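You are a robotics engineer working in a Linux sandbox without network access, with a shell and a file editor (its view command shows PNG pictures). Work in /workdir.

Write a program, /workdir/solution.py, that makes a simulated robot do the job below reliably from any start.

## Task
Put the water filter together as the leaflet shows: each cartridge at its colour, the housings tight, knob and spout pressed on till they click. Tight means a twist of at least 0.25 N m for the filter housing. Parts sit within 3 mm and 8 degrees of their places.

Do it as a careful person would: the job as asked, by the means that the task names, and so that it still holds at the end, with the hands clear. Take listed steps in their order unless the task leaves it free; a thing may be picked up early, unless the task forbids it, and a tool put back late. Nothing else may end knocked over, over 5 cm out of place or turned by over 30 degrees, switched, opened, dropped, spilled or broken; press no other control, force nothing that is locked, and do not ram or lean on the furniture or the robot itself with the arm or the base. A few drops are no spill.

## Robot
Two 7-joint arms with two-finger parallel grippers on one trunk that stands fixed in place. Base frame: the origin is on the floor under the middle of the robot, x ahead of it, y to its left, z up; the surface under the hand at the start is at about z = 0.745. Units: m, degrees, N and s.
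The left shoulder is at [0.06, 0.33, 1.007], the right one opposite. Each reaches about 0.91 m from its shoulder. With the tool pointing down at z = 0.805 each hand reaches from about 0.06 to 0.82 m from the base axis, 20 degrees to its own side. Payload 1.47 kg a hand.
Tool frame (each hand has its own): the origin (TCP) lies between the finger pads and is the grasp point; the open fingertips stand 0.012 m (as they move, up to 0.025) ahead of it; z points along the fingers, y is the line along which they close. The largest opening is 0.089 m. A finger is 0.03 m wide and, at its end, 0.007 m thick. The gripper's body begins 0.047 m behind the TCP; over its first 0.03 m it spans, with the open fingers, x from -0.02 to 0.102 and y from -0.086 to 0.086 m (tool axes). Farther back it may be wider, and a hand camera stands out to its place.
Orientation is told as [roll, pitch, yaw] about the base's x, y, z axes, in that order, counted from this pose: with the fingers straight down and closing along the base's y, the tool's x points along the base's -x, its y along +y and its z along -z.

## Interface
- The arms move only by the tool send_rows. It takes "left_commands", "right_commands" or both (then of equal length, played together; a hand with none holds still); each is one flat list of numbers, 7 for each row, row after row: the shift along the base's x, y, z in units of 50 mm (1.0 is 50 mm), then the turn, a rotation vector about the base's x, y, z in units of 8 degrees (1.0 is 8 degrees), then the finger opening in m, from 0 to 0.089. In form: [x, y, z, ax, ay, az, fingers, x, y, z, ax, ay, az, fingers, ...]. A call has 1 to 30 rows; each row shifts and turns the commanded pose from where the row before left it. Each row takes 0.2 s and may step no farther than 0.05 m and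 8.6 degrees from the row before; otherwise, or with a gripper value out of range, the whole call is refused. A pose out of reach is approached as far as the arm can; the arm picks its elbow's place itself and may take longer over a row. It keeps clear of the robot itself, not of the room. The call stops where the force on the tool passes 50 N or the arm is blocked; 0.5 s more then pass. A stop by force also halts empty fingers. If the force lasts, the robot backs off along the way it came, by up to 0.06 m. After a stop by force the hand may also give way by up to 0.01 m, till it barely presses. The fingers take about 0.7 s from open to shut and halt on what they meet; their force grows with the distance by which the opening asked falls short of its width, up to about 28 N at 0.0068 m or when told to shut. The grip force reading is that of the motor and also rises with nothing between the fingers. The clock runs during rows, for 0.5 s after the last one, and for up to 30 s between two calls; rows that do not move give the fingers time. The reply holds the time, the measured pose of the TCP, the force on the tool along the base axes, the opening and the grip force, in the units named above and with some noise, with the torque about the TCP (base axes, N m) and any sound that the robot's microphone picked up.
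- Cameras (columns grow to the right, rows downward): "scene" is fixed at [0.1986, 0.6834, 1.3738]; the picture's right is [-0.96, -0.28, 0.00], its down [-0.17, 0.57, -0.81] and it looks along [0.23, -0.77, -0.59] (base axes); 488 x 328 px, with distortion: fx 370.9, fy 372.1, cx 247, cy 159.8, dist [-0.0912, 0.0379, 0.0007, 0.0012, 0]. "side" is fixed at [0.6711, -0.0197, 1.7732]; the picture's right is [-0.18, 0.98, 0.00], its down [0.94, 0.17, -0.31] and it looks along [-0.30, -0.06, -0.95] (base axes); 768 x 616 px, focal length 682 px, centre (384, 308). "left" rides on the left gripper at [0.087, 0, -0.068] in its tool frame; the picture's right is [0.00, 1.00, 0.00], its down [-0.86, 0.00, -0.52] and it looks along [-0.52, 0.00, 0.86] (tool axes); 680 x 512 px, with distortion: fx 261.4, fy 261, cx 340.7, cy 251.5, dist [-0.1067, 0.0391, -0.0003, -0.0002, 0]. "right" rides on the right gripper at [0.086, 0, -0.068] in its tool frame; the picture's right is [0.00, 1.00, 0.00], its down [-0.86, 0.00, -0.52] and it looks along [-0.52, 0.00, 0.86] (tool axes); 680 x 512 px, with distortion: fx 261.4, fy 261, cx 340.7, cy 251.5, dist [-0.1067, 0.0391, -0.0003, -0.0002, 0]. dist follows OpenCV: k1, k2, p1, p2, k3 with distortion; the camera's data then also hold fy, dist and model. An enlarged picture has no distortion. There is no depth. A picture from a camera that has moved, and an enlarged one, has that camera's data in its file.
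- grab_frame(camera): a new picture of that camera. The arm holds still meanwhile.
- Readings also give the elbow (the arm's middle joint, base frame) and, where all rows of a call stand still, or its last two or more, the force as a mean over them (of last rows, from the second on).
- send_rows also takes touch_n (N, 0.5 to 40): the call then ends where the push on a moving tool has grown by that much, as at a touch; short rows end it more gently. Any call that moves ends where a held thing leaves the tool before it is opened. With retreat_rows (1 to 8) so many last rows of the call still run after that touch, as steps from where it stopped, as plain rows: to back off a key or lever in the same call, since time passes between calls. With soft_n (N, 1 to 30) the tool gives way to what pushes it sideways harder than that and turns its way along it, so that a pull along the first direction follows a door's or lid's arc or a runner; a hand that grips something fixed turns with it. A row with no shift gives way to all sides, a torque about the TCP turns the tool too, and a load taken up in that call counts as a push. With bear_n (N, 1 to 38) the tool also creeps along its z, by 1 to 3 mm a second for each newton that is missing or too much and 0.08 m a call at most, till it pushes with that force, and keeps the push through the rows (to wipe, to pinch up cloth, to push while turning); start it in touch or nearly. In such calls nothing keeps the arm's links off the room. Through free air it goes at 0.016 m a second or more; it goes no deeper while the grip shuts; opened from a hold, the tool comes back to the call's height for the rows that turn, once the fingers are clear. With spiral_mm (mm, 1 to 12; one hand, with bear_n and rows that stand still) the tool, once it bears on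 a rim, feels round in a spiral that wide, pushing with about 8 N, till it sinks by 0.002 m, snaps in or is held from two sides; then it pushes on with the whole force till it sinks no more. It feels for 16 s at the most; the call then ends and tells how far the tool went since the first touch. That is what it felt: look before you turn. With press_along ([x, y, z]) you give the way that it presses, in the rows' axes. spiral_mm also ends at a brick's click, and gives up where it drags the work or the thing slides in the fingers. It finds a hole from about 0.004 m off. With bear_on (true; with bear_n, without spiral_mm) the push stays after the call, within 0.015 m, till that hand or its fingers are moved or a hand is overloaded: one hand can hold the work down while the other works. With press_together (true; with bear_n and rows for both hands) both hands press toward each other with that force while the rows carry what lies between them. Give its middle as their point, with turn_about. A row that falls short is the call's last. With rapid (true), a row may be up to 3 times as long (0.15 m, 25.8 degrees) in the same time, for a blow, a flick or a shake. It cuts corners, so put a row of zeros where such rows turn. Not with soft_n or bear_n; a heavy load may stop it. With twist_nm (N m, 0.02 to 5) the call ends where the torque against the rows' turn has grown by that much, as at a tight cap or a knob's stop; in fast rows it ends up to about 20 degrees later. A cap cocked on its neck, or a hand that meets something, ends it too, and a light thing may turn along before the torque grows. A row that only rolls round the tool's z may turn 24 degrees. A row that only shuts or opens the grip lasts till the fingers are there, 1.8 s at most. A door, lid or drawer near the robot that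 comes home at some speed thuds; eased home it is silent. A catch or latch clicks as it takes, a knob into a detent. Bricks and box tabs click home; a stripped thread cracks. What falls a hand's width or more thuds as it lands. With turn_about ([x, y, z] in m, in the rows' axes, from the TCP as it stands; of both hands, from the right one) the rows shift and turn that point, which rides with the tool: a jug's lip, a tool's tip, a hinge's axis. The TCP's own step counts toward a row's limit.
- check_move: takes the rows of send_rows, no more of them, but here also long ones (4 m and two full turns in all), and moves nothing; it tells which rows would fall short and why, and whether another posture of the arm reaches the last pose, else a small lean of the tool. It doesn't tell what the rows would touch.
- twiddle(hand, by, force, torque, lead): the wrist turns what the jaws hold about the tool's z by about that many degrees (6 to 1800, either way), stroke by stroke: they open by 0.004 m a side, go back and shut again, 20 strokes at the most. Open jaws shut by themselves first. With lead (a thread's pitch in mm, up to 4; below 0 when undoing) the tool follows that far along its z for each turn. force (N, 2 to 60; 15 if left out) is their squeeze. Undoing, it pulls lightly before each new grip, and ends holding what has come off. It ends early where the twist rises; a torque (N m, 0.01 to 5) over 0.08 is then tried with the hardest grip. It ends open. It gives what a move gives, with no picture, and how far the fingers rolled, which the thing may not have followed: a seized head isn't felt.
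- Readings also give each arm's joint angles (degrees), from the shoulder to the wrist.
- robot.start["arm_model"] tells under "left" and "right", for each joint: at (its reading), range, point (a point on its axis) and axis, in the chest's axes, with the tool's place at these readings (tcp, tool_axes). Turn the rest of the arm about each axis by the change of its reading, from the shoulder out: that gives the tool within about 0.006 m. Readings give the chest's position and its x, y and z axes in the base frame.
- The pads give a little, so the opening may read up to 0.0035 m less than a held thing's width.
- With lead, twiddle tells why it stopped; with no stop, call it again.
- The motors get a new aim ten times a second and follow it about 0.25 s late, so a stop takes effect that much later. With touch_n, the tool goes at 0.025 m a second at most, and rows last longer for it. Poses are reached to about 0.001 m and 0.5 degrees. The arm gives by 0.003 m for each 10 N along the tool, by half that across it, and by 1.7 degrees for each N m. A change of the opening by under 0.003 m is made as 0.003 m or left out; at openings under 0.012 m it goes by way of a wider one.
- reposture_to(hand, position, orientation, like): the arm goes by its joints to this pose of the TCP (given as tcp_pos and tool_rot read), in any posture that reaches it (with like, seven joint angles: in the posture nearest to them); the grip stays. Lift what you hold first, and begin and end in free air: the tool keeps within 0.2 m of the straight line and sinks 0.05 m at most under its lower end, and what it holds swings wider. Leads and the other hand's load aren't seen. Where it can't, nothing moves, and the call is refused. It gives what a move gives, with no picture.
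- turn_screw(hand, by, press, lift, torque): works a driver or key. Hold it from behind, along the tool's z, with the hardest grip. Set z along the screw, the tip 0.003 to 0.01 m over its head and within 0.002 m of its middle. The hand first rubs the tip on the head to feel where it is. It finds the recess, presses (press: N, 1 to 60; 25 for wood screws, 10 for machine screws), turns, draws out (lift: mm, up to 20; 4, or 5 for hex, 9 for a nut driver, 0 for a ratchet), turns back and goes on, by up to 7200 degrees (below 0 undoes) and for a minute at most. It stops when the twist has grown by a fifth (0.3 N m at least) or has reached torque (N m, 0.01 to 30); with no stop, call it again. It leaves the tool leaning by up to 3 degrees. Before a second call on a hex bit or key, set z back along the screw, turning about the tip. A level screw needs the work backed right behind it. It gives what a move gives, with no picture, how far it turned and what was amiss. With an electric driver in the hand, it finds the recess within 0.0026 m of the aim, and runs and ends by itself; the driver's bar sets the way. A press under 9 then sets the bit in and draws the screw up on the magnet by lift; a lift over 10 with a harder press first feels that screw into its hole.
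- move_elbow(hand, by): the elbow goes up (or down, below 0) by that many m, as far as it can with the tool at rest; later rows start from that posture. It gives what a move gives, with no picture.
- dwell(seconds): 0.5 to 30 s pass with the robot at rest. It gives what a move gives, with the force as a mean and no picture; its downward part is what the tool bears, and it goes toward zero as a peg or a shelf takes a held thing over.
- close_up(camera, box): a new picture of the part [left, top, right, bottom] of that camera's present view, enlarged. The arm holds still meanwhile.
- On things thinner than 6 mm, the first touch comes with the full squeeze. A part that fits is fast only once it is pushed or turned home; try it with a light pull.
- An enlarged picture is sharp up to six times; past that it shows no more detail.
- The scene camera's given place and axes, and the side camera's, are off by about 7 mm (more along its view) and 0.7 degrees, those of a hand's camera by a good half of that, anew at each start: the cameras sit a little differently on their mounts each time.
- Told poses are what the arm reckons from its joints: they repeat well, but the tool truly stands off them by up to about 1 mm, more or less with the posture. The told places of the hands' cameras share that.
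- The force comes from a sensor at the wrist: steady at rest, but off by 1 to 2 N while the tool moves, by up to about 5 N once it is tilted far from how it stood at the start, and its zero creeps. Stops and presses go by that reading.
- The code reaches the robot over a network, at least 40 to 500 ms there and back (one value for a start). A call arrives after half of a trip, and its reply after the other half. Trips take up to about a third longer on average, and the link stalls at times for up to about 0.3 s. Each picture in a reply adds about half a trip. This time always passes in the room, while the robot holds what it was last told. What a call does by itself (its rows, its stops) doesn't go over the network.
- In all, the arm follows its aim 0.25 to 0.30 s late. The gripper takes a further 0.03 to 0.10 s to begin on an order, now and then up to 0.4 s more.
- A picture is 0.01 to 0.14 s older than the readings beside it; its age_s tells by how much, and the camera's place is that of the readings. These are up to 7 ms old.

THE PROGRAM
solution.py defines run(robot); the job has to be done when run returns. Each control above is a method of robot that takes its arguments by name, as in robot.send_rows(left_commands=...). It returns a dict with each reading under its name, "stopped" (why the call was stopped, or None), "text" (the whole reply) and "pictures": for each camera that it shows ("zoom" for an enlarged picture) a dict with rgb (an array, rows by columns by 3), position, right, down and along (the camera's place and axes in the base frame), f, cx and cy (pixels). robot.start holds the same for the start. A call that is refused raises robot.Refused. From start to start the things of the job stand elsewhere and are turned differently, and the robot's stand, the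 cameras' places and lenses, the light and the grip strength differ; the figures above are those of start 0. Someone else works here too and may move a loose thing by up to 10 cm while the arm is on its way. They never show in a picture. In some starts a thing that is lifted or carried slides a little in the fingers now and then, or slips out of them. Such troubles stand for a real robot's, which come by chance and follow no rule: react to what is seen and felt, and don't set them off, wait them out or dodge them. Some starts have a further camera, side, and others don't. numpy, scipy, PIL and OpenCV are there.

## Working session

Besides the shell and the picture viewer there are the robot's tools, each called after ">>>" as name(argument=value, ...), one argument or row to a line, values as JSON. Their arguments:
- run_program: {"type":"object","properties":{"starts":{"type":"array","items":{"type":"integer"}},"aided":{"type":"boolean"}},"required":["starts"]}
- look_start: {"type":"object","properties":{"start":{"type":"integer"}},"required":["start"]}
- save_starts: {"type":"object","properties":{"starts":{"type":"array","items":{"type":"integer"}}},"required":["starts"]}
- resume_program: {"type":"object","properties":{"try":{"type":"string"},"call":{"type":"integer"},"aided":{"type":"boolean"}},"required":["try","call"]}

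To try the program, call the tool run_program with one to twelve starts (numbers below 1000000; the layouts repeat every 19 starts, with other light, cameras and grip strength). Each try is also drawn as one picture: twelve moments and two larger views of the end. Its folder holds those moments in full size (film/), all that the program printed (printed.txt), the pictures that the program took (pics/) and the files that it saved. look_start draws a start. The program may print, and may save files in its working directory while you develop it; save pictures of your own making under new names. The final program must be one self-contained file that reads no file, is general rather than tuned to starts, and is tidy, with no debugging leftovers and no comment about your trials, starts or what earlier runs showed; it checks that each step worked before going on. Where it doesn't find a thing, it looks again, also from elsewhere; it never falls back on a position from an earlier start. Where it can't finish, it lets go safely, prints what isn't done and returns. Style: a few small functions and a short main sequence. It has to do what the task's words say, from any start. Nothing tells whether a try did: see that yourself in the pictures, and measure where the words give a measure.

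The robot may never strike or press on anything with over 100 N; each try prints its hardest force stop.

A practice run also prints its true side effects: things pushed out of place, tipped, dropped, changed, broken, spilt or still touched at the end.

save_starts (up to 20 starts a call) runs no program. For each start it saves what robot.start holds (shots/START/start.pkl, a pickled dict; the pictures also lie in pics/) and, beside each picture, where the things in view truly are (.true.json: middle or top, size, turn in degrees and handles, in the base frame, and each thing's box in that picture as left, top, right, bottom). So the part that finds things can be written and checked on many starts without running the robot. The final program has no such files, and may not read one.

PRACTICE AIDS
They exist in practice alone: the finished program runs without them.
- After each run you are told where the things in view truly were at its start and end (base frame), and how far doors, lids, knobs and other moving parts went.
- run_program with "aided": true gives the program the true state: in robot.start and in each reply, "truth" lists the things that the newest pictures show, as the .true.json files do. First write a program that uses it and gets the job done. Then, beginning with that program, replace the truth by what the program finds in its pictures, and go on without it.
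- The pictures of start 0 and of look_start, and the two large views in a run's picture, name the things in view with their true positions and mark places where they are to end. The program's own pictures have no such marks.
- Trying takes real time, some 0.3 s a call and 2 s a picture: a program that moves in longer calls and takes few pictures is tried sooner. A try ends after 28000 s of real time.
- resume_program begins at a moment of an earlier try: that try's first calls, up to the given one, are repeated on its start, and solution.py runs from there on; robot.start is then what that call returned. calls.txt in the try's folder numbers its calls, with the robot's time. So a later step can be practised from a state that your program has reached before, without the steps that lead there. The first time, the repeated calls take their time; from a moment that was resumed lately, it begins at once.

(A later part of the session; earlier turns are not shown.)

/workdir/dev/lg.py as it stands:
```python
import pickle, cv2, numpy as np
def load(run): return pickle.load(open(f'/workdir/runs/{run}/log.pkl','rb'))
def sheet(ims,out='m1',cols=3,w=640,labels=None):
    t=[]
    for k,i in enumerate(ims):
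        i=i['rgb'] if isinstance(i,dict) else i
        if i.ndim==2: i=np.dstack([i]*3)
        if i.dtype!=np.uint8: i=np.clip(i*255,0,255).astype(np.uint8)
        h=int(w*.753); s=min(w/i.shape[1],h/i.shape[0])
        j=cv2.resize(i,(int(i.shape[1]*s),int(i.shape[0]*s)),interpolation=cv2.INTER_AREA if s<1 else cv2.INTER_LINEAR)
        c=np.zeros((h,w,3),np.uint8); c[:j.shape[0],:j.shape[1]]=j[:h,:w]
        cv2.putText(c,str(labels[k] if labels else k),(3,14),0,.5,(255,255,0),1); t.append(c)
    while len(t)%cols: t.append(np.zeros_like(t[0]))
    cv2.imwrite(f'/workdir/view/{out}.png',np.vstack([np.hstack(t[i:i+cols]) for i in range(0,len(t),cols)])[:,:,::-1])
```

```bash
cd /workdir; cat src/a_base.py src/b_arm.py src/c_view.py
```

```text
"""Assembles the water filter: rings, cartridges, stoppers, housings, knob and spout.

The hand cameras find the parts by their colours and then fit the parts' outlines to the edges in the pictures.
Each part is picked up, lined up over its seat by sight, lowered by feel and checked before the next one.
The main sequence is at the end of the file.
"""
from contextlib import suppress
from functools import cache, cached_property
from itertools import permutations, product

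import cv2
import numpy as np
from scipy.spatial import cKDTree
from scipy.spatial.transform import Rotation

TABLE = 0.745
UP = np.array([0.0, 0.0, 1.0])


class Trouble(Exception):
    """A step did not work out."""


class Blocked(Trouble):
    """No hand has room to get at a thing."""


# ---------------------------------------------------------------- poses

def unit(v):
    return v / np.maximum(np.linalg.norm(v, axis=-1, keepdims=True), 1e-12)


def turn(vector):
    """The rotation matrix of a rotation vector."""
    return cv2.Rodrigues(np.asarray(vector, float))[0]


def euler(yaw=0.0, pitch=0.0, roll=0.0):
    return Rotation.from_euler("xyz", [roll, pitch, yaw], degrees=True).as_matrix()


def tool_axes(yaw=0.0, pitch=0.0, roll=0.0):
    return euler(yaw, pitch, roll) * [-1, 1, -1]


def heading(v):
    return np.degrees(np.arctan2(v[1], v[0]))


def angle(a, b):
    return np.degrees(np.arccos(np.clip(a @ b, -1, 1)))


class Pose:
    """A place p and axes R; `pose @ other` chains poses and `pose(points)` maps points."""

    def __init__(self, p=(0, 0, 0), R=np.eye(3)):
        self.p, self.R = np.array(p, float), np.array(R, float)

    def __matmul__(self, other):
        return Pose(self(other.p), self.R @ other.R)

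    def __call__(self, points):
        return np.asarray(points) @ self.R.T + self.p

    def __add__(self, shift):
        return Pose(self.p + shift, self.R)

    def inverse(self):
        return Pose(-self.p @ self.R, self.R.T)

    def nudged(self, step):
        """Shifted by step[:3] and turned by step[3:], in its own axes."""
        return self @ Pose(step[:3], turn(step[3:]))

    def back(self, distance):
        return self + -distance * self.axis

    @property
    def axis(self):
        return self.R[:, 2]


# ---------------------------------------------------------------- arms

REACH = 0.636      # from shoulder to wrist, a little short of a straight arm
CAMERA = Pose((0.0865, 0, -0.0683), np.transpose([[0, 1, 0], [-0.856, 0, -0.517], [-0.517, 0, 0.856]]))


def fingertip(opening):
    """How far the fingertips stand ahead of the TCP."""
    return np.sqrt(0.055 ** 2 - (opening / 2 - 0.009) ** 2) - 0.030


class Arm:
    """One arm with its gripper and hand camera."""

    def __init__(self, robot, name):
        self.robot, self.name, self.side = robot, name, 1 if name == "left" else -1
        self.model = {key: np.array(value) for key, value in robot.start["arm_model"][name].items()}
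        self.chest = np.array(robot.start["chest position"])
        self.shoulder = self.chest + self.model["point"][0]
        self.state, self.opening, self.clicks, self.visits = robot.start, 0.089, 0, []
        self.mount, self.doubt = CAMERA, 0.008      # the camera's pose on the tool and how far it may be off
        self.held, self.hold = None, None           # the thing in the fingers and its pose on the tool
        self.style, self.origin = None, None        # the grip used on it and the pose it was taken from
        self.swivel = np.radians(0 if name == "left" else 35)      # keeps the right elbow off the wall

    def read(self, key):
        return np.array(self.state[f"{self.name}_{key}"])

    @property
    def pose(self):
        return Pose(self.read("tcp_pos"), tool_axes(*self.read("tool_rot")[::-1]))

    def call(self, control, **arguments):
        try:
            self.state = getattr(self.robot, control)(**arguments)
        except self.robot.Refused as refusal:
            raise Trouble(str(refusal)) from None
        self.clicks += any(word in str(self.state.get("heard")) for word in ("snap", "click"))
        return self.state["stopped"]

    def chain(self, joints):
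        """The joints' points and axes and the tool's pose at these joint angles (radians)."""
        link, points, axes = Pose(self.chest), [], []
        for bend, point, axis in zip(joints - np.radians(self.model["at"]), self.model["point"], self.model["axis"]):
            points.append(link(point))
            axes.append(link.R @ axis)
            R = turn(axis * bend)
            link = link @ Pose(point - R @ point, R)
        return np.array(points), np.array(axes), link @ Pose(self.model["tcp"], self.model["tool_axes"].T)

    def stretch(self, pose):
        """The distance from shoulder to wrist that a tool pose needs."""
        x, y, z = pose.inverse()(self.shoulder)
        return np.hypot(np.hypot(x, y) - 0.076, z + 0.247)

    def bearings(self, pose):
        """The heading from shoulder to wrist at a tool pose, and how far the camera is turned from it."""
        bearing = heading(pose.back(0.2).p - self.shoulder)
        return bearing, (heading(-pose.R[:, 0]) - bearing) % 360 - 180

    def solve(self, pose, joints):
        """Joint angles for a tool pose with the elbow at its swivel, starting from `joints`; or None."""
        for _ in range(60):
            points, axes, tool = self.chain(joints)
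            line = unit(points[4] - points[0])
            left = unit(np.cross(UP, line))
            across = left * np.cos(self.swivel) - np.cross(line, left) * np.sin(self.swivel)
            error = np.r_[pose.p - tool.p, 0.3 * Rotation.from_matrix(pose.R @ tool.R.T).as_rotvec(),
                          0.3 * across @ (points[0] - points[3])]
            if np.abs(error).max() < 2e-4:
                joints = (joints + np.pi) % (2 * np.pi) - np.pi
                low, high = np.radians(self.model["range"].T + [[6], [-6]])
                return joints if np.all((low < joints) & (joints < high)) else None
            elbow = np.cross(axes, points[3] - points) * (np.arange(7) < 3)[:, None]
            wrist = np.cross(axes, points[4] - points) * (np.arange(7) < 4)[:, None]
            share = (points[3] - points[0]) @ line / np.linalg.norm(points[4] - points[0])
            J = np.c_[np.cross(axes, tool.p - points), 0.3 * axes, 0.3 * (elbow - share * wrist) @ across].T
            step = J.T @ np.linalg.solve(J @ J.T + 2e-5 * np.eye(7), error)
            joints = joints + step * min(1, 0.5 / np.abs(step).max())
        return None

    def posture(self, pose):
        """The elbow-up joint angles for a tool pose, or None if it is out of reach."""
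        if self.stretch(pose) > REACH + 0.004:
            return None
        bearing, roll = self.bearings(pose)
        guess = (-bearing, 0, 0, 105, 0, 65, roll) if self.side > 0 else (bearing - 120, -30, 120, 105, 30, 65, -roll)
        return self.solve(pose, np.radians(guess))

    def swing(self, pose, stages=1):
        """Goes through free air to a pose, by the joints; more stages keep the tool nearer the straight line."""
        start, first, last = self.pose, np.radians(self.read("joint angles")), self.posture(pose)
        if last is None:
            raise Trouble(f"the {self.name} arm does not reach {pose.p.round(2)}")
        for share in np.arange(1, stages + 1) / stages:
            like, axis = first + share * (last - first), unit(start.axis + share * (pose.axis - start.axis))
            R = self.chain(like)[2].R if share < 1 else pose.R
            angles = Rotation.from_matrix(turn(np.cross(R[:, 2], axis)) @ R * [-1, 1, -1]).as_euler("xyz", degrees=True)
            try:
                self.call("reposture_to", hand=self.name, position=(start.p + share * (pose.p - start.p)).tolist(),
                          orientation=angles.tolist(), like=np.degrees(like).tolist())
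            except Trouble:
                if stages > 1:
                    raise
                return self.swing(pose, 4)
            if self.state["stopped"]:
                raise Trouble(self.state["stopped"])

    def send(self, rows, **options):
        """Sends rows of shift (m) and turn (rad); returns why they were stopped, or None."""
        flat = [np.r_[np.array(row[:3]) / 0.05, np.degrees(row[3:]) / 8, self.opening] for row in rows]
        return self.call("send_rows", **{f"{self.name}_commands": np.ravel(flat).tolist()}, **options)

    def move(self, *poses, step=0.03, **options):
        """Goes from pose to pose in straight lines; returns why it was stopped, or None."""
        rows = []
        for start, end in zip((self.pose, *poses), poses):
            way = np.r_[end.p - start.p, Rotation.from_matrix(end.R @ start.R.T).as_rotvec()]
            count = int(max(np.linalg.norm(way[:3]) / step, np.linalg.norm(way[3:]) / 0.12)) + 1
            rows += [way / count] * count
        for first in range(0, len(rows), 29):
            if self.send(rows[first:first + 29] + [np.zeros(6)], **options):
                break
        return self.state["stopped"]

    def go(self, *poses, **options):
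        """A move that should meet nothing."""
        if self.move(*poses, **options):
            raise Trouble(self.state["stopped"])

    def expect(self, pose):
        if np.linalg.norm(pose.p - self.pose.p) > 0.004:
            raise Trouble(f"the {self.name} arm does not get to {pose.p.round(2)}")

    def settle(self, pose):
        """Goes to a pose nearby and corrects what is left of the error."""
        for _ in range(4):
            self.go(pose)
            self.expect(pose)
            if np.linalg.norm(pose.p - self.pose.p) < 3e-4 and np.abs(pose.R - self.pose.R).max() < 0.003:
                return

    def grip(self, opening):
        self.opening = float(np.clip(opening, 0, 0.089))
        self.send([np.zeros(6)])
        return float(self.read("opening"))

    def picture(self, zoom):
        if zoom == 1:
            return self.robot.grab_frame(camera=self.name)["pictures"][self.name]
        half = np.array(self.robot.start["pictures"][self.name]["rgb"].shape[1::-1]) / 2
        box = np.r_[half - half / zoom, half + half / zoom].astype(int).tolist()
        return self.robot.close_up(camera=self.name, box=box)["pictures"]["zoom"]

    def look(self, zoom=2):
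        """A view from the hand camera, with its middle enlarged; in poor light, the mean of several pictures."""
        first = self.picture(zoom)
        more = [self.picture(zoom)["rgb"] for _ in range(int(40 / max(3, np.median(first["rgb"]))) - 1)]
        return View(self, dict(first, rgb=np.mean([first["rgb"], *more], 0)))


# ---------------------------------------------------------------- pictures

def grid(*spans, step):
    """Points that fill a box, given as one (low, high) span for each axis."""
    ticks = [np.linspace(low, high, int(np.ceil((high - low) / step - 1e-6)) + 1) for low, high in spans]
    return np.stack(np.meshgrid(*ticks, indexing="ij"), -1).reshape(-1, len(spans))


# log(red / green), log(blue / green) and log(green), each less the table's
COLOURS = dict(table=(0, 0, 0), white=(0.16, 0.08, 0.2), grey=(0.15, 0.09, -0.45), black=(0.11, 0.1, -1.25),
               red=(0.8, 0.06, -0.6), orange=(0.48, -0.26, -0.35), tan=(0.29, -0.18, 0), brown=(0.34, 0.02, -0.8),
               blue=(-0.33, 0.58, -0.55), green=(-0.4, -0.21, -0.25), glass=(-0.05, 0.18, -0.4))


class View:
    """A picture from a hand camera, with the state that the hand was in."""

    def __init__(self, arm, picture):
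        self.arm, self.tool, self.opening = arm, arm.pose, float(arm.read("opening"))
        self.focal = np.array([picture["f"], picture.get("fy", picture["f"])])
        self.centre, self.radial = np.array([picture["cx"], picture["cy"]]), picture.get("dist", (0, 0))[:2]
        rgb = picture["rgb"].astype(np.float32)
        self.size = np.array(rgb.shape[1::-1])
        self.image = cv2.GaussianBlur(np.log(rgb + 4 + 0.15 * np.median(rgb)), (0, 0), 0.9)

    @property
    def camera(self):
        return self.tool @ self.arm.mount

    def project(self, points):
        local = self.camera.inverse()(points)
        flat = np.clip(local[..., :2] / np.maximum(local[..., 2:], 1e-3), -3, 3)
        square = (flat ** 2).sum(-1, keepdims=True)
        return flat * (1 + self.radial[0] * square + self.radial[1] * square ** 2) * self.focal + self.centre

    def sees(self, points):
        """Which points lie in the picture and not behind the gripper."""
        pixels, eye, margin = self.project(points), self.arm.mount.p, self.arm.doubt
        seen = np.all((pixels > 4) & (pixels < self.size - 5), -1)
        way = self.tool.inverse()(points) - eye
        for x in (0.015, -0.015):
            share = (x - eye[0]) / np.minimum(way[..., 0], -1e-6)
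            out = np.abs(eye[1] + share * way[..., 1]) - self.opening / 2
            back = fingertip(self.opening) - eye[2] - share * way[..., 2]
            finger = (back > -margin) & (out > -margin) & (out < 0.009 + 0.55 * back + margin)
            seen &= (share > 1) | ~(finger | (back > fingertip(self.opening) + 0.040))
        return seen

    @staticmethod
    def sample(image, pixels):
        return cv2.remap(image, pixels.astype(np.float32), None, cv2.INTER_LINEAR, borderMode=cv2.BORDER_REPLICATE)

    @cached_property
    def shares(self):
        """For each named colour, a picture of how well the pixels match it."""
        tint = self.image @ np.float32([[1, 0, 0], [-1, -1, 1], [0, 1, 0]])
        cloth = grid((0.3, 0.85), (-0.45, 0.5), (TABLE, TABLE), step=0.007)
        cloth = self.sample(tint, self.project(cloth[self.sees(cloth)])[None])[0]
        pallor = cloth[:, 0] + cloth[:, 1]
        tint = tint - np.median(cloth[pallor < np.percentile(pallor, 5) + 0.1], 0)
        odds = np.array([-(((tint - np.float32(colour)) / np.float32([0.08, 0.08, 0.45])) ** 2).sum(-1)
                         for colour in COLOURS.values()])
        odds = np.exp(odds - odds.max(0))
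        return dict(zip(COLOURS, odds / odds.sum(0)))

    def edges(self, points, tangents, reach):
        """Looks for edges within `reach` across an outline; gives their pixels, their normals and which were found."""
        pixels = self.project(points)
        normals = unit(self.project(points + 1e-4 * tangents) - pixels)[:, ::-1] * [1, -1]
        scale = self.focal[0] / np.median(self.camera.inverse()(points)[:, 2])
        width = max(2, round(reach * scale))
        steps = np.arange(-width - 2, width + 3)
        lines = pixels[:, None] + steps[:, None] * normals[:, None]
        profile = sum(self.sample(self.image, lines + side * normals[:, None, ::-1] * [1, -1]) for side in (-2, 0, 2))
        slope = np.linalg.norm(profile[:, 2:] - profile[:, :-2], axis=-1) / 3
        before, peak, after = slope[:, :-2], slope[:, 1:-1], slope[:, 2:]
        worth = np.sqrt(peak) * (peak > before) * (peak >= after) * (peak > 0.06) / (1 + (steps[2:-2] / width) ** 2)
        best = np.arange(len(points)), worth.argmax(1)
        offset = steps[2:-2][best[1]] + (after - before)[best] / (2 * np.abs(2 * peak - before - after)[best] + 1e-6)
        return pixels + offset[:, None] * normals, normals / scale, worth[best] > 0
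```

```bash
cd /workdir; cat src/f_bench.py src/g_plan.py; cat dev/pv.py dev/t_65.py mk.sh; ls dev runs | head -120
```

```text
# ---------------------------------------------------------------- the bench

KIT = {RING: 3, STOPPER: 3, HOUSING: 3, KNOB: 1, SPOUT: 1, **{shape: 1 for shape in list(CARTRIDGES.values())[::-1]}}
ON_TABLE = (0.003, 0.003, 0, 0, 0, 0.05)                  # how a thing on the table may differ from a first guess
FREE = (0.004, 0.004, 0.004, 0.1, 0.1, 0.1, 0.001)        # the same for one that may have fallen


def likely(views, candidates):
    """Fits the candidates of a scan to the edges in the views; gives them as (support, thing), best first."""
    ranked = [(score, thing.fit(views, Pose(thing.middle), ON_TABLE, 0.005), thing)
              for score, thing in candidates if score > 0.15]
    return [(support, thing) for _, support, thing in sorted(ranked, key=lambda r: -r[0] * r[1] ** 2)]


def leaflet_clouds(views, low):
    """Points on each leaflet that leans at the back of the table."""
    board = grid((0, 1), (-0.21, 0.21), step=0.015) @ [np.subtract(BOARD[1], BOARD[0]), (0, 1, 0)]
    for score, leaflet in scan(views, LEAFLET, low, (0.93, 0.75), 0.004, 2, apart=0.35):
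        if score > 0.55:
            leaflet.fit(views, leaflet.pose, (0.005, 0.01, 0, 0, 0, 0.03), reach=0.015)
            yield leaflet.pose(board)


def gaps(thing, other):
    """How far the points that fill a thing are from another."""
    return cKDTree(other.pose(other.shape.cloud)).query(thing.pose(thing.shape.cloud))[0]


def overlaps(thing, others):
    """Whether one of the others takes up the same room."""
    return any(np.mean(gaps(thing, other) < 0.003) > 0.08 for other in others)


def repeats(thing, others):
    """Whether one of the others is the same thing."""
    return any(other.shape is thing.shape and np.linalg.norm(other.middle - thing.middle) < 0.02 for other in others)


@cache
def gripper_cloud(opening):
    """Points that fill the gripper, its camera and the wrist, in the tool frame."""
    tip, half = fingertip(opening), opening / 2
    finger = np.vstack([grid((-0.015, 0.015), (half, half + 0.007), (tip - 0.009, tip), step=0.006),
                        grid((-0.015, 0.015), (half, half + 0.013), (tip - 0.039, tip - 0.009), step=0.008),
                        stroke((0, half + 0.020, tip - 0.040), (0, half + 0.046, -0.062), step=0.006),
                        grid((-0.007, 0.007), (half + 0.030, half + 0.046), (-0.080, -0.060), step=0.008)])
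    body = grid((-0.037, 0.037), (-0.051, 0.051), (-0.156, -0.046), step=0.015)
    body[:, 0] *= np.interp(body[:, 2], (-0.156, -0.046), (1, 0.68))
    return np.vstack([finger, finger * [1, -1, 1], body,
                      grid((-0.056, -0.03), (-0.018, 0.018), (-0.12, -0.08), step=0.014),
                      grid((0.073, 0.108), (-0.013, 0.013), (-0.097, -0.064), step=0.013),
                      stroke((0.09, 0, -0.097), (0.04, 0, -0.15), step=0.01),
                      *(circle(0.05, z)[::4] for z in np.arange(-0.29, -0.15, 0.02))])


class Bench:
    """The table with all that is on it, and the two arms that work there."""

    def __init__(self, robot):
        self.arms = Arm(robot, "left"), Arm(robot, "right")
        self.manifold, self.loose, self.fitted = None, [], []
        self.corner, self.wall, self.clutter = None, -0.35, np.zeros((0, 3))

    def survey(self, attempt):
        """Pictures of the whole table, from three places with each hand; other places at each attempt."""
        views, shift = [], 0.01 * attempt * euler(150 * attempt)[0]
        for arm in self.arms:
            self.rise(arm)
            arm.grip(0.012)
        for x, y, apart, z, yaw, pitch in ((0.60, 0, 0.20, 1.09, 180, 15), (0.54, 0.24, 0.28, 1.09, 180, 15),
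                                           (0.40, 0, 0.17, 1.11, 20, 0)):
            for arm in sorted(self.arms, key=lambda arm: arm.side * (arm.pose.p[1] - y)):
                arm.swing(Pose((x, y + arm.side * apart, z), tool_axes(arm.side * yaw, pitch)) + shift)
                arm.go(arm.pose)
            views += [arm.look(1) for arm in self.arms]
        return views

    def find_edges(self, views):
        """Finds the table's front edge and the wall beside its right edge."""
        xs, ys = np.arange(0.2, 1.0, 0.004), np.arange(-0.7, 0.7, 0.004)
        cloth = plane(views, "table", xs, ys, TABLE) > 0.4
        self.corner = np.array([xs[np.argmax(cloth.mean(1) > 0.2)], ys[np.argmax(cloth.mean(0) > 0.2)]])
        self.wall = self.corner[1] - 0.03

    def missing(self, shape):
        return KIT[shape] - sum(thing.shape is shape for thing in self.others())

    def in_reach(self, thing):
        return any(np.hypot(*(thing.middle - arm.shoulder)[:2]) < 0.81 for arm in self.arms)

    def take_stock(self, views, wanted=None):
        """Finds the parts that are not fitted yet and what else is there; looks closely at the wanted kind and the spout."""
        self.find_edges(views)
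        doubtful, visited, self.loose = [thing for thing in self.loose if thing.shape in (wanted, SPOUT)], [], []
        for shape in filter(self.missing, KIT):
            found = scan(views, shape, self.corner, (0.88, 0.55), 0.003, KIT[shape] + 3)
            for support, thing in likely(views, [pair for pair in found if self.in_reach(pair[1])]):
                if shape in (wanted, SPOUT):
                    doubtful.append(thing)
                elif self.missing(shape) and support > 0.35 and not overlaps(thing, self.loose + self.fitted):
                    self.loose.append(thing)
        for thing in doubtful:
            if self.missing(thing.shape) and len(visited) < 8 and not repeats(thing, self.others() + visited):
                visited.append(Thing(thing.shape, thing.pose))
                if self.examine(thing) and not repeats(thing, self.others()):
                    self.loose.append(thing)
        self.map_clutter(views)

    def map_clutter(self, views):
        """Notes whatever else is in the way: what all views show to stand on the table, and the leaflets."""
        xs, ys = np.arange(self.corner[0] + 0.012, 1.0, 0.004), np.arange(self.corner[1] + 0.012, 0.7, 0.004)
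        known = cKDTree(np.vstack([thing.pose(thing.shape.cloud) for thing in self.others()]))
        clouds, filled = [], np.ones((len(xs), len(ys)), bool)
        for z in TABLE + np.arange(0.008, 0.2, 0.008):
            colours = "black red orange tan brown blue" + " white grey" * int(z < TABLE + 0.01)
            filled = (plane(views, colours, xs, ys, z) > 0.8) & (cv2.dilate(np.uint8(filled), None) > 0)
            points = np.dstack(np.meshgrid(xs, ys, z, indexing="ij"))
            filled[filled] = known.query(points[filled], distance_upper_bound=0.012)[0] > 1
            clouds.append(points[filled])
        self.clutter = np.vstack([*clouds, self.manifold.pose(grid((-0.05, 0.05), (-0.195, 0.125), (-0.028, 0), step=0.005)),
                                  *leaflet_clouds(views, (self.manifold.pose.p[0] + 0.07, ys[0]))])

    def others(self, *apart):
        return [thing for thing in (self.manifold, *self.loose, *self.fitted) if thing not in apart]

    def obstacles(self, *apart):
        """Points that fill everything on the table but these things."""
        return np.vstack([self.clutter] + [thing.pose(thing.shape.cloud) for thing in self.others(*apart)])

    def way_up(self, arm, pose, load=None):
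        """The poses that lead from this one to where the arm can swing freely with its load."""
        load, way = load or arm.held, [pose]
        while way[-1].p[2] < max(1.05, 0.97 + (load.shape.length if load else 0)):
            pose = way[-1] + 0.025 * UP
            while arm.stretch(pose) > REACH:
                pose += 0.004 * unit((arm.shoulder - pose.p) * [1, 1, 0])
            way.append(pose)
        return way + [way[-1] + (0, max(0, self.wall + 0.17 - way[-1].p[1]), 0)]

    def rise(self, arm):
        way = self.way_up(arm, arm.pose)
        if np.linalg.norm(way[-1].p - way[0].p) > 0.01:
            arm.go(*way[1:])

    def travel(self, arm, pose):
        """Goes to a pose by way of the free air above the table, feeling for anything in the way down."""
        self.rise(arm)
        way = self.way_up(arm, pose)
        arm.swing(way[-1])
        arm.go(*way[-2::-1], touch_n=10)
        arm.expect(pose)

    def partner(self, arm):
        return self.arms[arm is self.arms[0]]

    def parking(self, arm):
        return Pose((0.28, 0.42 if arm.side > 0 else self.wall + 0.18, 1.12), tool_axes(arm.side * 70))

    def make_room(self, worker):
        """Parks the other arm out of the way."""
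        arm = self.partner(worker)
        if np.linalg.norm(arm.pose.p - self.parking(arm).p) > 0.02:
            self.travel(arm, self.parking(arm))

    def look_round(self, point, zoom):
        """Two enlarged views of a point from well above it, from either side."""
        arm, views = self.arms[int(point[1] < 0)], []
        self.make_room(arm)
        for yaw in (55, -55):
            R = tool_axes(heading(point - arm.shoulder) + yaw)
            pose = self.way_up(arm, Pose(point + 0.13 * R[:, 0], R))[-1]
            camera = pose @ arm.mount
            self.travel(arm, Pose(pose.p, turn(np.cross(camera.axis, unit(point - camera.p))) @ R))
            arm.go(arm.pose)
            views.append(arm.look(zoom))
        return views

    def examine(self, thing):
        """Finds from close views how a part truly lies, upright or not; tells whether it is there."""
        shape, middle = thing.shape, thing.middle
        views = self.look_round(middle, 4 if shape.length < 0.05 else 2.5)
        found = [seen for _, seen in scan(views, shape, middle - 0.03, middle + 0.03, 0.002)]
        starts = [seen.pose for seen in found] + [tumble + found[0].middle for tumble in shape.tumbles]
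        thing.support = thing.search(views, Pose(found[0].middle), FREE, self.others(thing), starts)
        gap = min(thing.pose(np.vstack(shape.lines))[:, 2].min() - LEVELS, key=abs)
        if -0.008 < gap < 0.003:
            thing.pose += -gap * UP
        return thing.support > 0.52

    def calibrate(self, arm):
        """Finds how the camera truly sits on the hand, from views of the manifold all round."""
        self.make_room(arm)
        views, matches = [], []
        for yaw, aside, height in ((45, 0, 0.19), (135, 0.11, 0.25), (225, 0, 0.19), (315, 0.11, 0.21)):
            middle = self.manifold.pose((0, arm.side * aside - 0.01, 0))
            R = tool_axes(heading(middle - arm.shoulder) + arm.side * yaw)
            arm.swing(self.way_up(arm, Pose(middle + 0.03 * R[:, 0] + height * UP, R))[-1])
            arm.go(arm.pose + (middle[2] + height - arm.pose.p[2]) * UP)
            views.append(arm.look())
            _, seen = scan(views[-1:], MANIFOLD, self.manifold.pose.p - 0.02, self.manifold.pose.p + 0.02, 0.002)[0]
            seen.fit(views[-1:], seen.pose, (0.005, 0.005, 0.005, 0.005, 0.005, 0.03), 0.005, self.loose)
            matches += seen.match(views[-1], 0.001, self.loose)
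            self.rise(arm)
        spread = (0.005, 0.005, 0, 0, 0, 0.03, 0.005, 0.005, 0.005, 0.008, 0.008, 0.008)
        for tolerance in (0.01, 0.003, 0.001):
            self.manifold.adjust(matches, self.manifold.pose, spread, tolerance)
        if self.manifold.fit(views, self.manifold.pose, spread, 0.001, self.loose) < 0.4:
            raise Trouble(f"the {arm.name} camera does not show the manifold clearly")
        arm.doubt = 0.003


# ---------------------------------------------------------------- choosing grasps

class Grip:
    """A way to hold a shape: a point on it, at or `depth` behind the fingertips, and their gap when shut and when open."""

    def __init__(self, point, width, opening, lean=0, spin=0, aside=0.0, depth=0.0):
        way = np.sign(np.cos(np.radians(lean)))
        slant = 0 if depth else way * np.sin(np.radians(lean))
        tips = Pose((-0.02 * slant, aside, fingertip(width) - depth), tool_axes(spin, lean).T)
        self.width, self.opening, self.from_top = width, opening, abs(lean) < 45
        self.hold = tips @ Pose(-0.007 * way * abs(slant) * UP - point)      # the shape's pose on the tool


LEANS, SIDEWAYS = (0, -12, 12, -24, 24), (90, -90, 75, -75, 105, -105)
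GRIPS = {RING: [Grip((0, 0, 0.0003), 0.011, 0.020, aside=0.0216)],
         STOPPER: [Grip((0, 0, 0.0145), 0.014, 0.034, lean) for lean in LEANS] +
                  [Grip((0, 0, 0.006), 0.012, 0.030, lean) for lean in (180, 168, -168)] +
                  [Grip((0, 0, 0.008), 0.038, 0.054, lean, depth=0.005) for lean in (155, -155, 130, -130, 105, -105)],
         HOUSING: [Grip((0, 0, 0.117), 0.049, 0.068, lean) for lean in LEANS] +
                  [Grip((0, 0, 0.062), 0.048, 0.064, lean, depth=0.008) for lean in SIDEWAYS],
         KNOB: [Grip((0, 0, z), 0.026, 0.044, lean) for z in (0.005, 0.011) for lean in LEANS] +
               [Grip((0, 0, 0.007), 0.026, 0.044, 180 + lean) for lean in LEANS] +
               [Grip((0, 0, -0.008), 0.026, 0.044, lean, depth=0.006) for lean in (90, -90)],
         SPOUT: [Grip((0.03, 0, 0.103), 0.072, 0.089, lean, spin) for lean in LEANS for spin in (90, 270)] +
                [Grip((0, 0, z), width, 0.040, lean, spin, depth=0.005) for z, width in ((0.055, 0.012), (0.0125, 0.021))
                 for lean in (90, -90) for spin in (90, 270)],
         **{shape: [Grip((0, 0, 0.065), 0.034, 0.054, lean) for lean in LEANS] +
                   [Grip((0, 0, z), 0.034, 0.050, lean, depth=0.007) for z in (0.037, 0.012) for lean in SIDEWAYS]
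            for shape in CARTRIDGES.values()}}
PUSHES = {KNOB: [Grip((0, 0, 0.02), 0, 0)],
          SPOUT: [Grip((0.03, 0, 0.16), 0, 0, 0, spin) for spin in range(0, 360, 45)]}


def standoff(thing, hold):
    """How far the tool has to draw back to be clear of a thing and have it in view."""
    return 0.06 - hold(thing.shape.cloud)[:, 2].min()


def stance(bench, arm, thing, hold, opening, obstacles, lift=0.03):
    """The cost of having a thing in this hold where it is, and the best twist about the thing's axis for that."""
    options, back, parked = [], standoff(thing, hold), bench.parking(bench.partner(arm))
    for spin in (0,) if thing.shape is SPOUT else range(0, 360, 10):
        pose = thing.pose @ Pose(R=euler(spin)) @ hold.inverse()
        tilt, stretch = angle(pose.axis, -UP), max(map(arm.stretch, (pose, pose.back(back), pose + lift * UP)))
        if tilt < (62 if pose.p[2] < 1 else 100) and stretch < REACH and np.hypot(*(pose.p - parked.p)[:2]) > 0.21:
            options.append((tilt / 15 + max(0, stretch - 0.58) / 0.03 + abs(arm.bearings(pose)[1]) / 120, spin, pose))
    best, hand = (np.inf, None), gripper_cloud(opening)
    for cost, spin, pose in sorted(options, key=lambda option: option[0]):
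        if cost < best[0]:
            way, floor = bench.way_up(arm, pose, thing), pose(hand)[:, 2].min()
            points = np.vstack([place(hand) for place in (*way[:7:2], pose.back(back / 2), pose.back(back))] +
                               [(place @ hold)(thing.shape.cloud[::9]) for place in way[1:]
                                if np.linalg.norm((place.p - pose.p)[:2]) > 0.003])
            near = obstacles[(obstacles[:, 2] > floor - 0.001) & (np.linalg.norm(obstacles - pose.p, axis=1) < 0.35)]
            gap = min(0.025, points[:, 1].min() - bench.wall, cKDTree(near).query(points, distance_upper_bound=0.03)[0].min())
            cost += (0.025 - gap) / 0.004
            if cost < best[0] and gap > 0.001 and floor > TABLE:
                low, high = arm.posture(pose), arm.posture(way[-1])
                if low is not None and high is not None and np.abs(low - high).max() < 1.5:
                    best = cost, Pose(R=euler(spin))
    return best


def choose(bench, things, grips, arms, seat=None, more=()):
    """The best thing, arm, grip and tool pose in the thing's frame; if it can be, one that also serves at the seat.

    An arm that has been to a thing before without success is less welcome.
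    """
    options = []
    for thing in things:
        obstacles = np.vstack([bench.obstacles(thing), *more])
        for arm, grip in product(arms, grips):
            cost, twist = stance(bench, arm, thing, grip.hold, grip.opening, obstacles)
            cost += 0.2 * grips.index(grip) + 3 * sum(np.linalg.norm(thing.middle - visit) < 0.02 for visit in arm.visits)
            if twist and cost < min([option[0] for option in options] + [np.inf]):
                cost += min(20, seat.stance(bench, arm, grip, grip.hold, thing)[0]) if seat else 0
                options.append((cost, thing, arm, grip, twist @ grip.hold.inverse()))
    if not options:
        raise Blocked("no hand can get at it")
    return min(options, key=lambda option: option[0])[1:]


class Seat:
    """Where a shape is let go: at `offset` from `base`, after going down over it by `depth`; it then sinks by `drop`."""

    def __init__(self, shape, base, offset, depth, drop=0.0, yaw=0):
        self.shape, self.base, self.offset = shape, base, Pose(offset, euler(yaw))
        self.hover, self.drop = depth + 0.02, drop
        self.part = Thing(shape, self.pose)

    @property
    def pose(self):
        return self.base.pose @ self.offset

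    def holds(self, thing):
        """Whether this thing rests in the seat."""
        return thing.shape is self.shape and np.abs(thing.pose.axis - self.pose.axis).max() < 0.12 and \
            np.linalg.norm(thing.pose.p - self.pose.p + self.drop * UP) < 0.0045

    def stance(self, bench, arm, grip, hold, *apart):
        obstacles = bench.obstacles(self.base, *apart)
        return stance(bench, arm, Thing(self.shape, self.pose), hold, grip.opening, obstacles, self.hover)


# views from a clean run's pics folder
from ds import *
import os
def pics(run): return sorted(glob.glob(f'/workdir/runs/{run}/pics/*.png'),key=lambda f:int(os.path.basename(f).split('_')[0]))
def pv(run,n,opening,arm=None):
    f=[f for f in pics(run) if int(os.path.basename(f).split('_')[0])==n][0]; P=json.load(open(f[:-4]+'.json')); P['rgb']=cv2.imread(f)[:,:,::-1].copy()
    cam=Pose(P['position'],np.transpose([P['right'],P['down'],P['along']])); tool=cam@CAMERA.inverse()
    a=arm or FA(tool.p,tool.R,opening,'x'); a.pose=tool; a.w=opening; a.doubt=.003; v=View(a,P); v.rgb=P['rgb']; return v
def mount_on(v,m):
    p=m.pose; s=0
    for r in(.008,.004): s=m.fit([v],m.pose,(0,0,0,0,0,0,.005,.005,.005,.008,.008,.008),r)
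    return s
from pv import *
m=Thing(MANIFOLD,Pose((.525,.035,.775))); run='039_start65'
V=[]; a=None
for n,o in((743,.089),(734,.072),(726,.089)):
    v=pv(run,n,o,a); a=v.arm; V.append(v); print(n,v.tool.p.round(4),heading(-v.tool.R[:,0]).round(1),angle(v.tool.axis,-UP).round(1))
print(mount_on(V[0],m)); ims=[]
for v,p in zip(V,((.549,-.128,.775),(.549,-.128,.811),(.641,.004,.755))):
    R=[]
    for y in(-80,-90,-100,-110):
        t=Thing(SPOUT,Pose(p,euler(y))); s=t.fit([v],Pose(t.pose.p),(.002,.002,.002,.02,.02,.1),.005); R.append((s,y,t)); print(y,round(s,2),t.pose.p.round(4),heading(t.pose.R[:,0]).round(1),angle(t.pose.axis,UP).round(1))
    ims+=[draw(v,[max(R,key=lambda r:r[0])[2]]),draw(v,[R[1][2]])]
sheet(ims[::2]+ims[1::2],w=600)
cd /workdir; cat src/*.py > dev/lib.py; cat dev/lib.py dev/hooks.py dev/${1:-t_main}.py > solution.py; python -c "import solution"
dev:
dims.py
dims2.py
dims3.py
ds.py
ed.py
final_039.py
fstat.py
hooks.py
lg.py
lib.py
m1.py
m2.py
man.json
meas.py
mkres.py
montage.py
mount0L.pkl
n.sh
pv.py
show.py
src_028
src_039
t_52.py
t_65.py
t_cal.py
t_cls.py
t_col.py
t_dark.py
t_det.py
t_dk.py
t_dk2.py
t_dk3.py
t_drop.py
t_ex0.py
t_ex1.py
t_ex2.py
t_ex3.py
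t_ex4.py
t_ex5.py
t_ex6.py
t_fa.py
t_fall.py
t_force.py
t_fr.py
t_fr2.py
t_fr3.py
t_gap.py
t_gr.py
t_gr2.py
t_ik.py
t_main.py
t_meet.py
t_meet2.py
t_plan.py
t_sp.py
t_sp2.py
t_sp3.py
t_stock.py
t_survey.py
t_sw.py
t_top.py
x0.py
x1.py
x2.py
x3.py
x4.py

runs:
002_start0
003_start0
005_start0
006_start0
007_start0
008_start0
009_start0
010_start0
010_start15
011_start10
011_start16
011_start2
011_start5
012_start0
012_start11
013_start0
013_start11
013_start5
014_start0
014_start11
015_start11
015_start16
015_start2
015_start5
016_start0
016_start12
016_start16
016_start2
016_start3
016_start7
017_start2
018_start2
019_start16
020_start16
021_start16
022_start3
023_start3
024_start39
024_start42
024_start44
024_start46
024_start47
024_start51
024_start52
024_start55
024_start56
026_start39
026_start47
026_start52
026_start56
027_start52
```

```bash
cd /workdir; ls runs | tail -50 | tr '\n' ' '; echo; ls runs/039_start63 runs/038* | head -40; cat dev/hooks.py; cat dev/ds.py; cat runs/039_start63/printed.txt
```

```text
022_start3 023_start3 024_start39 024_start42 024_start44 024_start46 024_start47 024_start51 024_start52 024_start55 024_start56 026_start39 026_start47 026_start52 026_start56 027_start52 028_start16 028_start2 028_start39 028_start47 028_start52 028_start56 029_start13 029_start47 029_start52 029_start8 030_start13 031_start13 031_start2 031_start47 032_start13 032_start2 032_start47 033_start47 034_start47 035_start47 036_start39 036_start47 037_start39 037_start47 038_start10 038_start39 038_start47 038_start5 039_start60 039_start61 039_start62 039_start63 039_start64 039_start65 
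runs/038_start10:
calls.txt
film
film.png
log.pkl
more.pkl
notes.txt
pics
printed.txt
solution.py

runs/038_start39:
calls.txt
film
film.png
log.pkl
more.pkl
notes.txt
pics
printed.txt
solution.py

runs/038_start47:
calls.txt
film
film.png
log.pkl
more.pkl
notes.txt
pics
printed.txt
solution.py

runs/038_start5:
calls.txt
film
film.png
log.pkl
more.pkl
notes.txt
# ---- development hooks
import pickle, time
LOG=[]; NOTES=[]; B=[None]; CALLS=[0]
def now(): return max(a.state['time_s'] for a in B[0].arms)
def note(*a): NOTES.append(f'{now():.0f} c{CALLS[0]} '+' '.join(str(x) for x in a))
_vinit=View.__init__
def vinit(self,arm,picture):
    _vinit(self,arm,picture); self.index=len(LOG); CALLS[0]+=1
    LOG.append(dict({k:v for k,v in picture.items() if k!='rgb'},jpg=cv2.imencode('.png',np.uint16(picture['rgb']*256) if np.median(picture['rgb'])<20 else np.uint8(picture['rgb']))[1],arm=arm.name,p=arm.pose.p,R=arm.pose.R,opening=self.opening,mount=(arm.mount.p,arm.mount.R),t=arm.state['time_s'],fits=[]))
View.__init__=vinit
def logged(f):
    def fit(self,views,*a,**k):
        import sys; who=sys._getframe(1).f_code.co_name
        p0=self.pose; t0=time.process_time(); s=f(self,views,*a,**k)
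        if who not in('<listcomp>','likely','attempt','leaflet_clouds') and len(views)<3:
            for v in views: LOG[v.index]['fits'].append((self.shape.name,(p0.p,p0.R),(self.pose.p,self.pose.R),s))
            note('  fit',who,f'v{views[0].index}',self.shape.name[:9],f'{s:.2f}','d',((self.pose.p-p0.p)*1000).round(1),'r',Rotation.from_matrix(self.pose.R@p0.R.T).as_rotvec(degrees=True).round(1),'at',self.pose.p.round(4),f'tilt {angle(self.pose.axis,UP):.0f}')
        return s
    return fit
Thing.fit=logged(Thing.fit); Thing.search=logged(Thing.search)
_call=Arm.call
def call(self,control,**k):
    CALLS[0]+=1; t=self.state['time_s']; s=_call(self,control,**k)
    opt={a:b for a,b in k.items() if a in('touch_n','bear_n','spiral_mm','by')}
    if 'leant' in self.state['text']: _print('LEANT',now(),control,[l for l in self.state['text'].split('\n') if 'leant' in l],self.read('joint angles'))
    if s or (opt and opt!={'touch_n':10}) or self.state.get('heard') or np.abs(self.read('wrist_force')).max()>6: note('  ',self.name[0],control,opt,self.pose.p.round(4),'F',self.read('wrist_force'),'o',self.read('opening'),str(s or '')[:110],self.state.get('heard') or '')
    return s
Arm.call=call
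def trace(name):
    f=globals()[name]
    def g(*a,**k):
        t0=time.process_time(); r=f(*a,**k); x=''
        if name=='choose': x=f'{r[0].shape.name} {r[0].middle.round(3)} {r[1].name} tilt {angle((r[0].pose@r[3]).axis,-UP):.0f} roll {r[1].bearings(r[0].pose@r[3])[1]:.0f} cpu {time.process_time()-t0:.1f}'
        if name=='seize': x=f'{a[0].read("opening")} {a[0].hold.p.round(4)}'
        if name=='touch_top': x=f'{r*1000:.1f}'
        if name=='lower': x=f'{((a[0].pose.p-a[1].p)*1000).round(1)}'
        note(name,x); return r
    globals()[name]=g
for n in('choose','seize','lower','hand_over','put','screw','press','touch_top'): trace(n)
def dump(**more):
    b=B[0]; more.update(mounts={a.name:(a.mount.p,a.mount.R) for a in b.arms},manifold=b.manifold and (b.manifold.pose.p,b.manifold.pose.R))
    pickle.dump(LOG,open('log.pkl','wb')); pickle.dump(more,open('more.pkl','wb')); open('notes.txt','w').write('\n'.join(NOTES)+'\n')
_run=run; _Bench=Bench.__init__
def binit(self,robot): _Bench(self,robot); B[0]=self
Bench.__init__=binit
_print=print; SEEN=[]
from lib import *
from lg import *
import json,glob
class FA:
    def __init__(s,p,R,w,name): s.pose=Pose(p,R); s.w=w; s.mount=CAMERA; s.doubt=.008; s.name=name
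    def read(s,k): return s.w
def truth(i):
    T={}
    for j in (i%19,i%19+19):
        for f in glob.glob(f'/workdir/shots/{j}/pics/*.true.json'):
            for t in json.load(open(f))['things']: T[(t['name'],round(t['centre'][0],2),round(t['centre'][1],2))]=t
    return list(T.values())
def startviews(i):
    s=pickle.load(open(f'/workdir/shots/{i}/start.pkl','rb'))
    class Rb: start=s
    out=[]
    for n in('left','right'):
        v=View(Arm(Rb,n),s['pictures'][n]); v.rgb=s['pictures'][n]['rgb']; v.truth=json.load(open(f'/workdir/shots/{i}/pics/000_{n}.true.json'))['things']; out.append(v)
    return out
def survey(run):
    out=[];arms={}
    for P in load(run):
        a=arms.setdefault(P['arm'],FA(P['p'],P['R'],P['opening'],P['arm'])); a.pose=Pose(P['p'],P['R']); a.w=P['opening']
        v=View(a,P); v.rgb=P['rgb']; v.truth=P.get('truth'); out.append(v)
    return out
def oldlog(run):
    out=[];arms={}
    for P in load(run):
        n=P['cam']; r=P['r']; a=arms.setdefault(n,FA((0,0,0),np.eye(3),0,n)); a.doubt=.003
        a.pose=Pose(r[n+'_tcp_pos'],tool_axes(*r[n+'_tool_rot'][::-1])); a.w=r[n+'_opening']
        v=View(a,P); v.rgb=P['rgb']; v.tag=P['tag']; v.truth=r.get('truth'); out.append(v)
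    return out
def draw(v,things,reach=.001,others=()):
    im=v.rgb.copy()
    if np.median(im)<70: im=np.clip(im*(90/np.median(im)),0,255).astype(np.uint8)
    for t in things:
        m=t.match(v,reach,others)
        if not m: continue
        _,p,px,n,f=m[0]
        u=v.project(t.pose(p)); m=np.abs(((u-px)*n).sum(1))
        for a,ok,mm in zip(u,f,m): cv2.circle(im,(int(a[0]*8),int(a[1]*8)),12,(255,255,0) if ok and mm<.0004 else (255,0,255),-1,cv2.LINE_AA,3)
    return im
def views(run,final=True):
    out=[];arms={}
    try: more=pickle.load(open(f'/workdir/runs/{run}/more.pkl','rb'))
    except Exception: more={}
    for P in load(run):
        P['rgb']=cv2.imdecode(P['jpg'],1)
        a=arms.setdefault(P['arm'],FA(P['p'],P['R'],P['opening'],P['arm'])); a.pose=Pose(P['p'],P['R']); a.w=P['opening']; a.mount=Pose(*P['mount']); a.doubt=.003
        v=View(a,P); v.rgb=P['rgb']; v.log=P; out.append(v)
    for n,m in more.get('mounts',{}).items(): arms[n].mount=Pose(*m)
    return out,more
def bench(i):
    s=pickle.load(open(f'/workdir/shots/{i%38}/start.pkl','rb'))
    class Rb: start=s
    return Bench(Rb)
def topmap(b,extra=()):
    im=np.zeros((560,900,3),np.uint8); f=lambda p:(int((.7-p[1])/.0015),int((1.05-p[0])/.0015))
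    for P,c in [(b.clutter,(1,1,1))]+[(t.pose(t.shape.cloud),(.3,1,.3)) for t in b.loose+b.fitted]+[(e,(1,.3,.3)) for e in extra]:
        for p in P[np.argsort(P[:,2])]: cv2.circle(im,f(p),2,tuple(float(x*min(255,60+(p[2]-TABLE)*1100)) for x in c),-1)
    cv2.line(im,f((0,b.wall)),f((1.1,b.wall)),(255,0,0)); return im
Trouble with the knob: it is not where it was
Trouble with the knob: it is not where it was
Trouble with the knob: it is not where it was
Trouble with the knob: it is not where it was
```

```bash
cd /workdir; cat dev/t_force.py dev/t_main.py dev/ed.py; tail -5 runs/039_start63/calls.txt; grep -c . runs/039_start63/calls.txt; for r in runs/0[23]*; do [ -f $r/notes.txt ] && echo $r $(grep -n -i -E "snap|click" $r/notes.txt | cut -c1-90 | tr '\n' '|'); done | head -50
```

```text
def print(*a):
    import traceback,sys
    tb=sys.exc_info()[2]; where='>'.join(f.name for f in traceback.extract_tb(tb) if f.name not in('g','run','install','insist')) if tb else ''
    note('#####',*a,where); _print(f'{now():.0f}',' '.join(map(str,a)).replace('; the commanded pose is now the measured one','')[:110],where,'|',CUR[0])
    if tb:
        SEEN.append((CUR[0],where))
        if SEEN.count(SEEN[-1])>=MAXREP: raise SystemError('stop')
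CUR=['']; MAXREP=3
_install=install
def install(bench,attempt,seat):
    CUR[0]=f'{seat.shape.name[:4]}{seat.offset.p[1]:+.2f}' if seat.shape is not STOPPER else 'stop-'+seat.base.shape.name[:3]; note('=====',CUR[0]); _install(bench,attempt,seat)
_ts=Bench.take_stock
def ts(self,V,*a):
    _ts(self,V,*a); note('stock',f'v{V[0].index}',[(t.shape.name[:3],*t.middle.round(3).tolist(),int(angle(t.pose.axis,UP))) for t in self.loose])
Bench.take_stock=ts
def run(robot):
    try: _run(robot)
    except SystemError: pass
    finally: dump()

# practice only: lets parts fall on purpose, to try the recovery
_take=take; DROPPED=[]; MAXREP=4
def take(bench,seat):
    arm=_take(bench,seat); sh=seat.shape; n=DROPPED.count(sh); rng=np.random.default_rng(int(abs(arm.origin.p[0])*1e6))
    if n<DROPS.get(sh.name[:3],0) and CUR[0] not in DROPPED:
        DROPPED.extend([sh,CUR[0]]); base=arm.origin@arm.hold.inverse()
        if sh in(STOPPER,KNOB):
            bearing=heading(base.p-arm.shoulder); p=base.p*[1,1,0]+.9*UP; t=rng.uniform(50,68) if sh is KNOB or n else rng.uniform(30,50)
            for sgn in(-1,):
                R=euler(bearing,sgn*t)@tool_axes(arm.side*170)
                if (R[:,2]@(p-arm.shoulder))<0: R=euler(bearing,-sgn*t)@tool_axes(arm.side*170)
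            arm.swing(Pose(p+.14*UP,R)); arm.go(arm.pose+-rng.uniform(.11,.15)*UP)
        else: arm.go(Pose(base.p+(0,0,.07)+rng.normal(0,.006,3),euler(0,*rng.normal(0,4,2))@base.R))
        arm.opening=min(.089,arm.style.opening+.01); arm.send([np.zeros(6)]*3); arm.held=None
        raise Trouble('DROPPED')
    return arm
DROPS=dict(sto=3,kno=1)
def print(*a):
    import traceback,sys
    tb=sys.exc_info()[2]; where='>'.join(f.name for f in traceback.extract_tb(tb) if f.name not in('g','run','install','insist')) if tb else ''
    note('#####',*a,where); _print(f'{now():.0f}',' '.join(map(str,a)).replace('; the commanded pose is now the measured one','')[:110],where,'|',CUR[0])
    if tb:
        SEEN.append((CUR[0],where))
        if SEEN.count(SEEN[-1])>=MAXREP: raise SystemError('stop')
CUR=['']; MAXREP=3
_install=install
def install(bench,attempt,seat):
    CUR[0]=f'{seat.shape.name[:4]}{seat.offset.p[1]:+.2f}' if seat.shape is not STOPPER else 'stop-'+seat.base.shape.name[:3]; note('=====',CUR[0]); _install(bench,attempt,seat)
_ts=Bench.take_stock
def ts(self,V,*a):
    _ts(self,V,*a); note('stock',f'v{V[0].index}',[(t.shape.name[:3],*t.middle.round(3).tolist(),int(angle(t.pose.axis,UP))) for t in self.loose])
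Bench.take_stock=ts
def run(robot):
    try: _run(robot)
    except SystemError: pass
    finally: dump()
def sub(p,old,new):
    s=open(p).read(); assert s.count(old)==1,(p,old,s.count(old)); open(p,'w').write(s.replace(old,new))
def between(p,a,b,new):
    s=open(p).read(); i=s.index(a); j=s.index(b,i) if b else len(s); open(p,'w').write(s[:i]+new+s[j:])
797 2103.2 s send_rows
798 2104.5 s send_rows
799 2106.2 s send_rows
800 2107.7 s send_rows
801 2109.6 s send_rows
801
runs/021_start16 11:1228 c16 r send_rows {} [ 0.5496 -0.2282 0.8193] F [-6.7 -0.6 27.1] o 0.0 snap|
runs/024_start39
runs/024_start42
runs/024_start44
runs/024_start46
runs/024_start47
runs/024_start51
runs/024_start52
runs/024_start55
runs/024_start56
runs/026_start39
runs/026_start47
runs/026_start52
runs/026_start56
runs/028_start16 247:1280 c570 r send_rows {} [ 0.5499 -0.2296 0.8192] F [-0.8 -0.3 23. ] o 0.0 snap|276:1362 c621 r send_rows {} [ 0.5986 -0.2586 0.9545] F [-1.8 -3.6 23.1] o 0.0 snap|
runs/028_start2 256:1214 c581 l send_rows {} [ 0.5494 -0.0756 0.8196] F [-1.3 1. 22.5] o 0.0 snap|
runs/028_start39 258:1202 c587 l send_rows {} [ 0.5492 -0.0768 0.8195] F [-0.6 0.4 20.7] o 0.0 snap|289:1282 c641 r send_rows {} [ 0.5998 -0.1085 0.9546] F [-1.6 -5.2 24.7] o 0.0 snap|
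runs/028_start47
runs/028_start52
runs/028_start56 255:1336 c586 l send_rows {} [ 0.5481 -0.0766 0.8193] F [-2.2 0.4 23.5] o 0.0 snap|283:1426 c639 r send_rows {} [ 0.5998 -0.108 0.9546] F [-2.3 -2.5 20.5] o 0.0 snap|
runs/029_start13 365:2298 c1117 l send_rows {} [ 0.4979 -0.0768 0.8191] F [ 1.3 -1.9 19.1] o 0.0 snap|393:2474 c1211 l send_rows {'bear_n': 15} [ 0.5497 -0.1091 0.8943] F [-4.8 1.9 14.2] |
runs/029_start47
runs/029_start52 358:2296 c1073 l send_rows {} [ 0.498 -0.0789 0.8187] F [ 0.7 0.2 19.5] o 0.0 snap|384:2474 c1162 l send_rows {'bear_n': 15} [ 0.5499 -0.1088 0.8924] F [-5. 4.4 15. ] |
runs/029_start8 346:2025 c1019 l send_rows {} [ 0.4991 -0.1272 0.8196] F [-0.6 0.8 17.5] o 0.0 snap|
runs/032_start13 306:1737 c833 l send_rows {} [ 0.4972 -0.0768 0.819 ] F [-1.2 -0.5 18.6] o 0.0 snap|319:1790 c864 r send_rows {'bear_n': 15} [ 0.55 -0.1083 0.8953] F [-5.2 -2.5 14.6] o|
runs/032_start2
runs/032_start47
runs/036_start39
runs/036_start47
runs/037_start39
runs/037_start47
runs/038_start10
runs/038_start39 291:1898 c820 l send_rows {} [ 0.5496 -0.0771 0.8196] F [-0.3 0.2 20. ] o 0.0 snap|324:1998 c881 r send_rows {} [ 0.5993 -0.1071 0.9542] F [-3.2 -5.9 25.5] o 0.0 snap|
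runs/038_start47
runs/038_start5 314:2164 c947 r send_rows {} [ 0.4488 -0.2303 0.8188] F [-1.6 -0.2 15. ] o 0.0 snap|325:2218 c971 r send_rows {'bear_n': 15} [ 0.4981 -0.2595 0.8945] F [-6.1 -1. 15.7] o|
```

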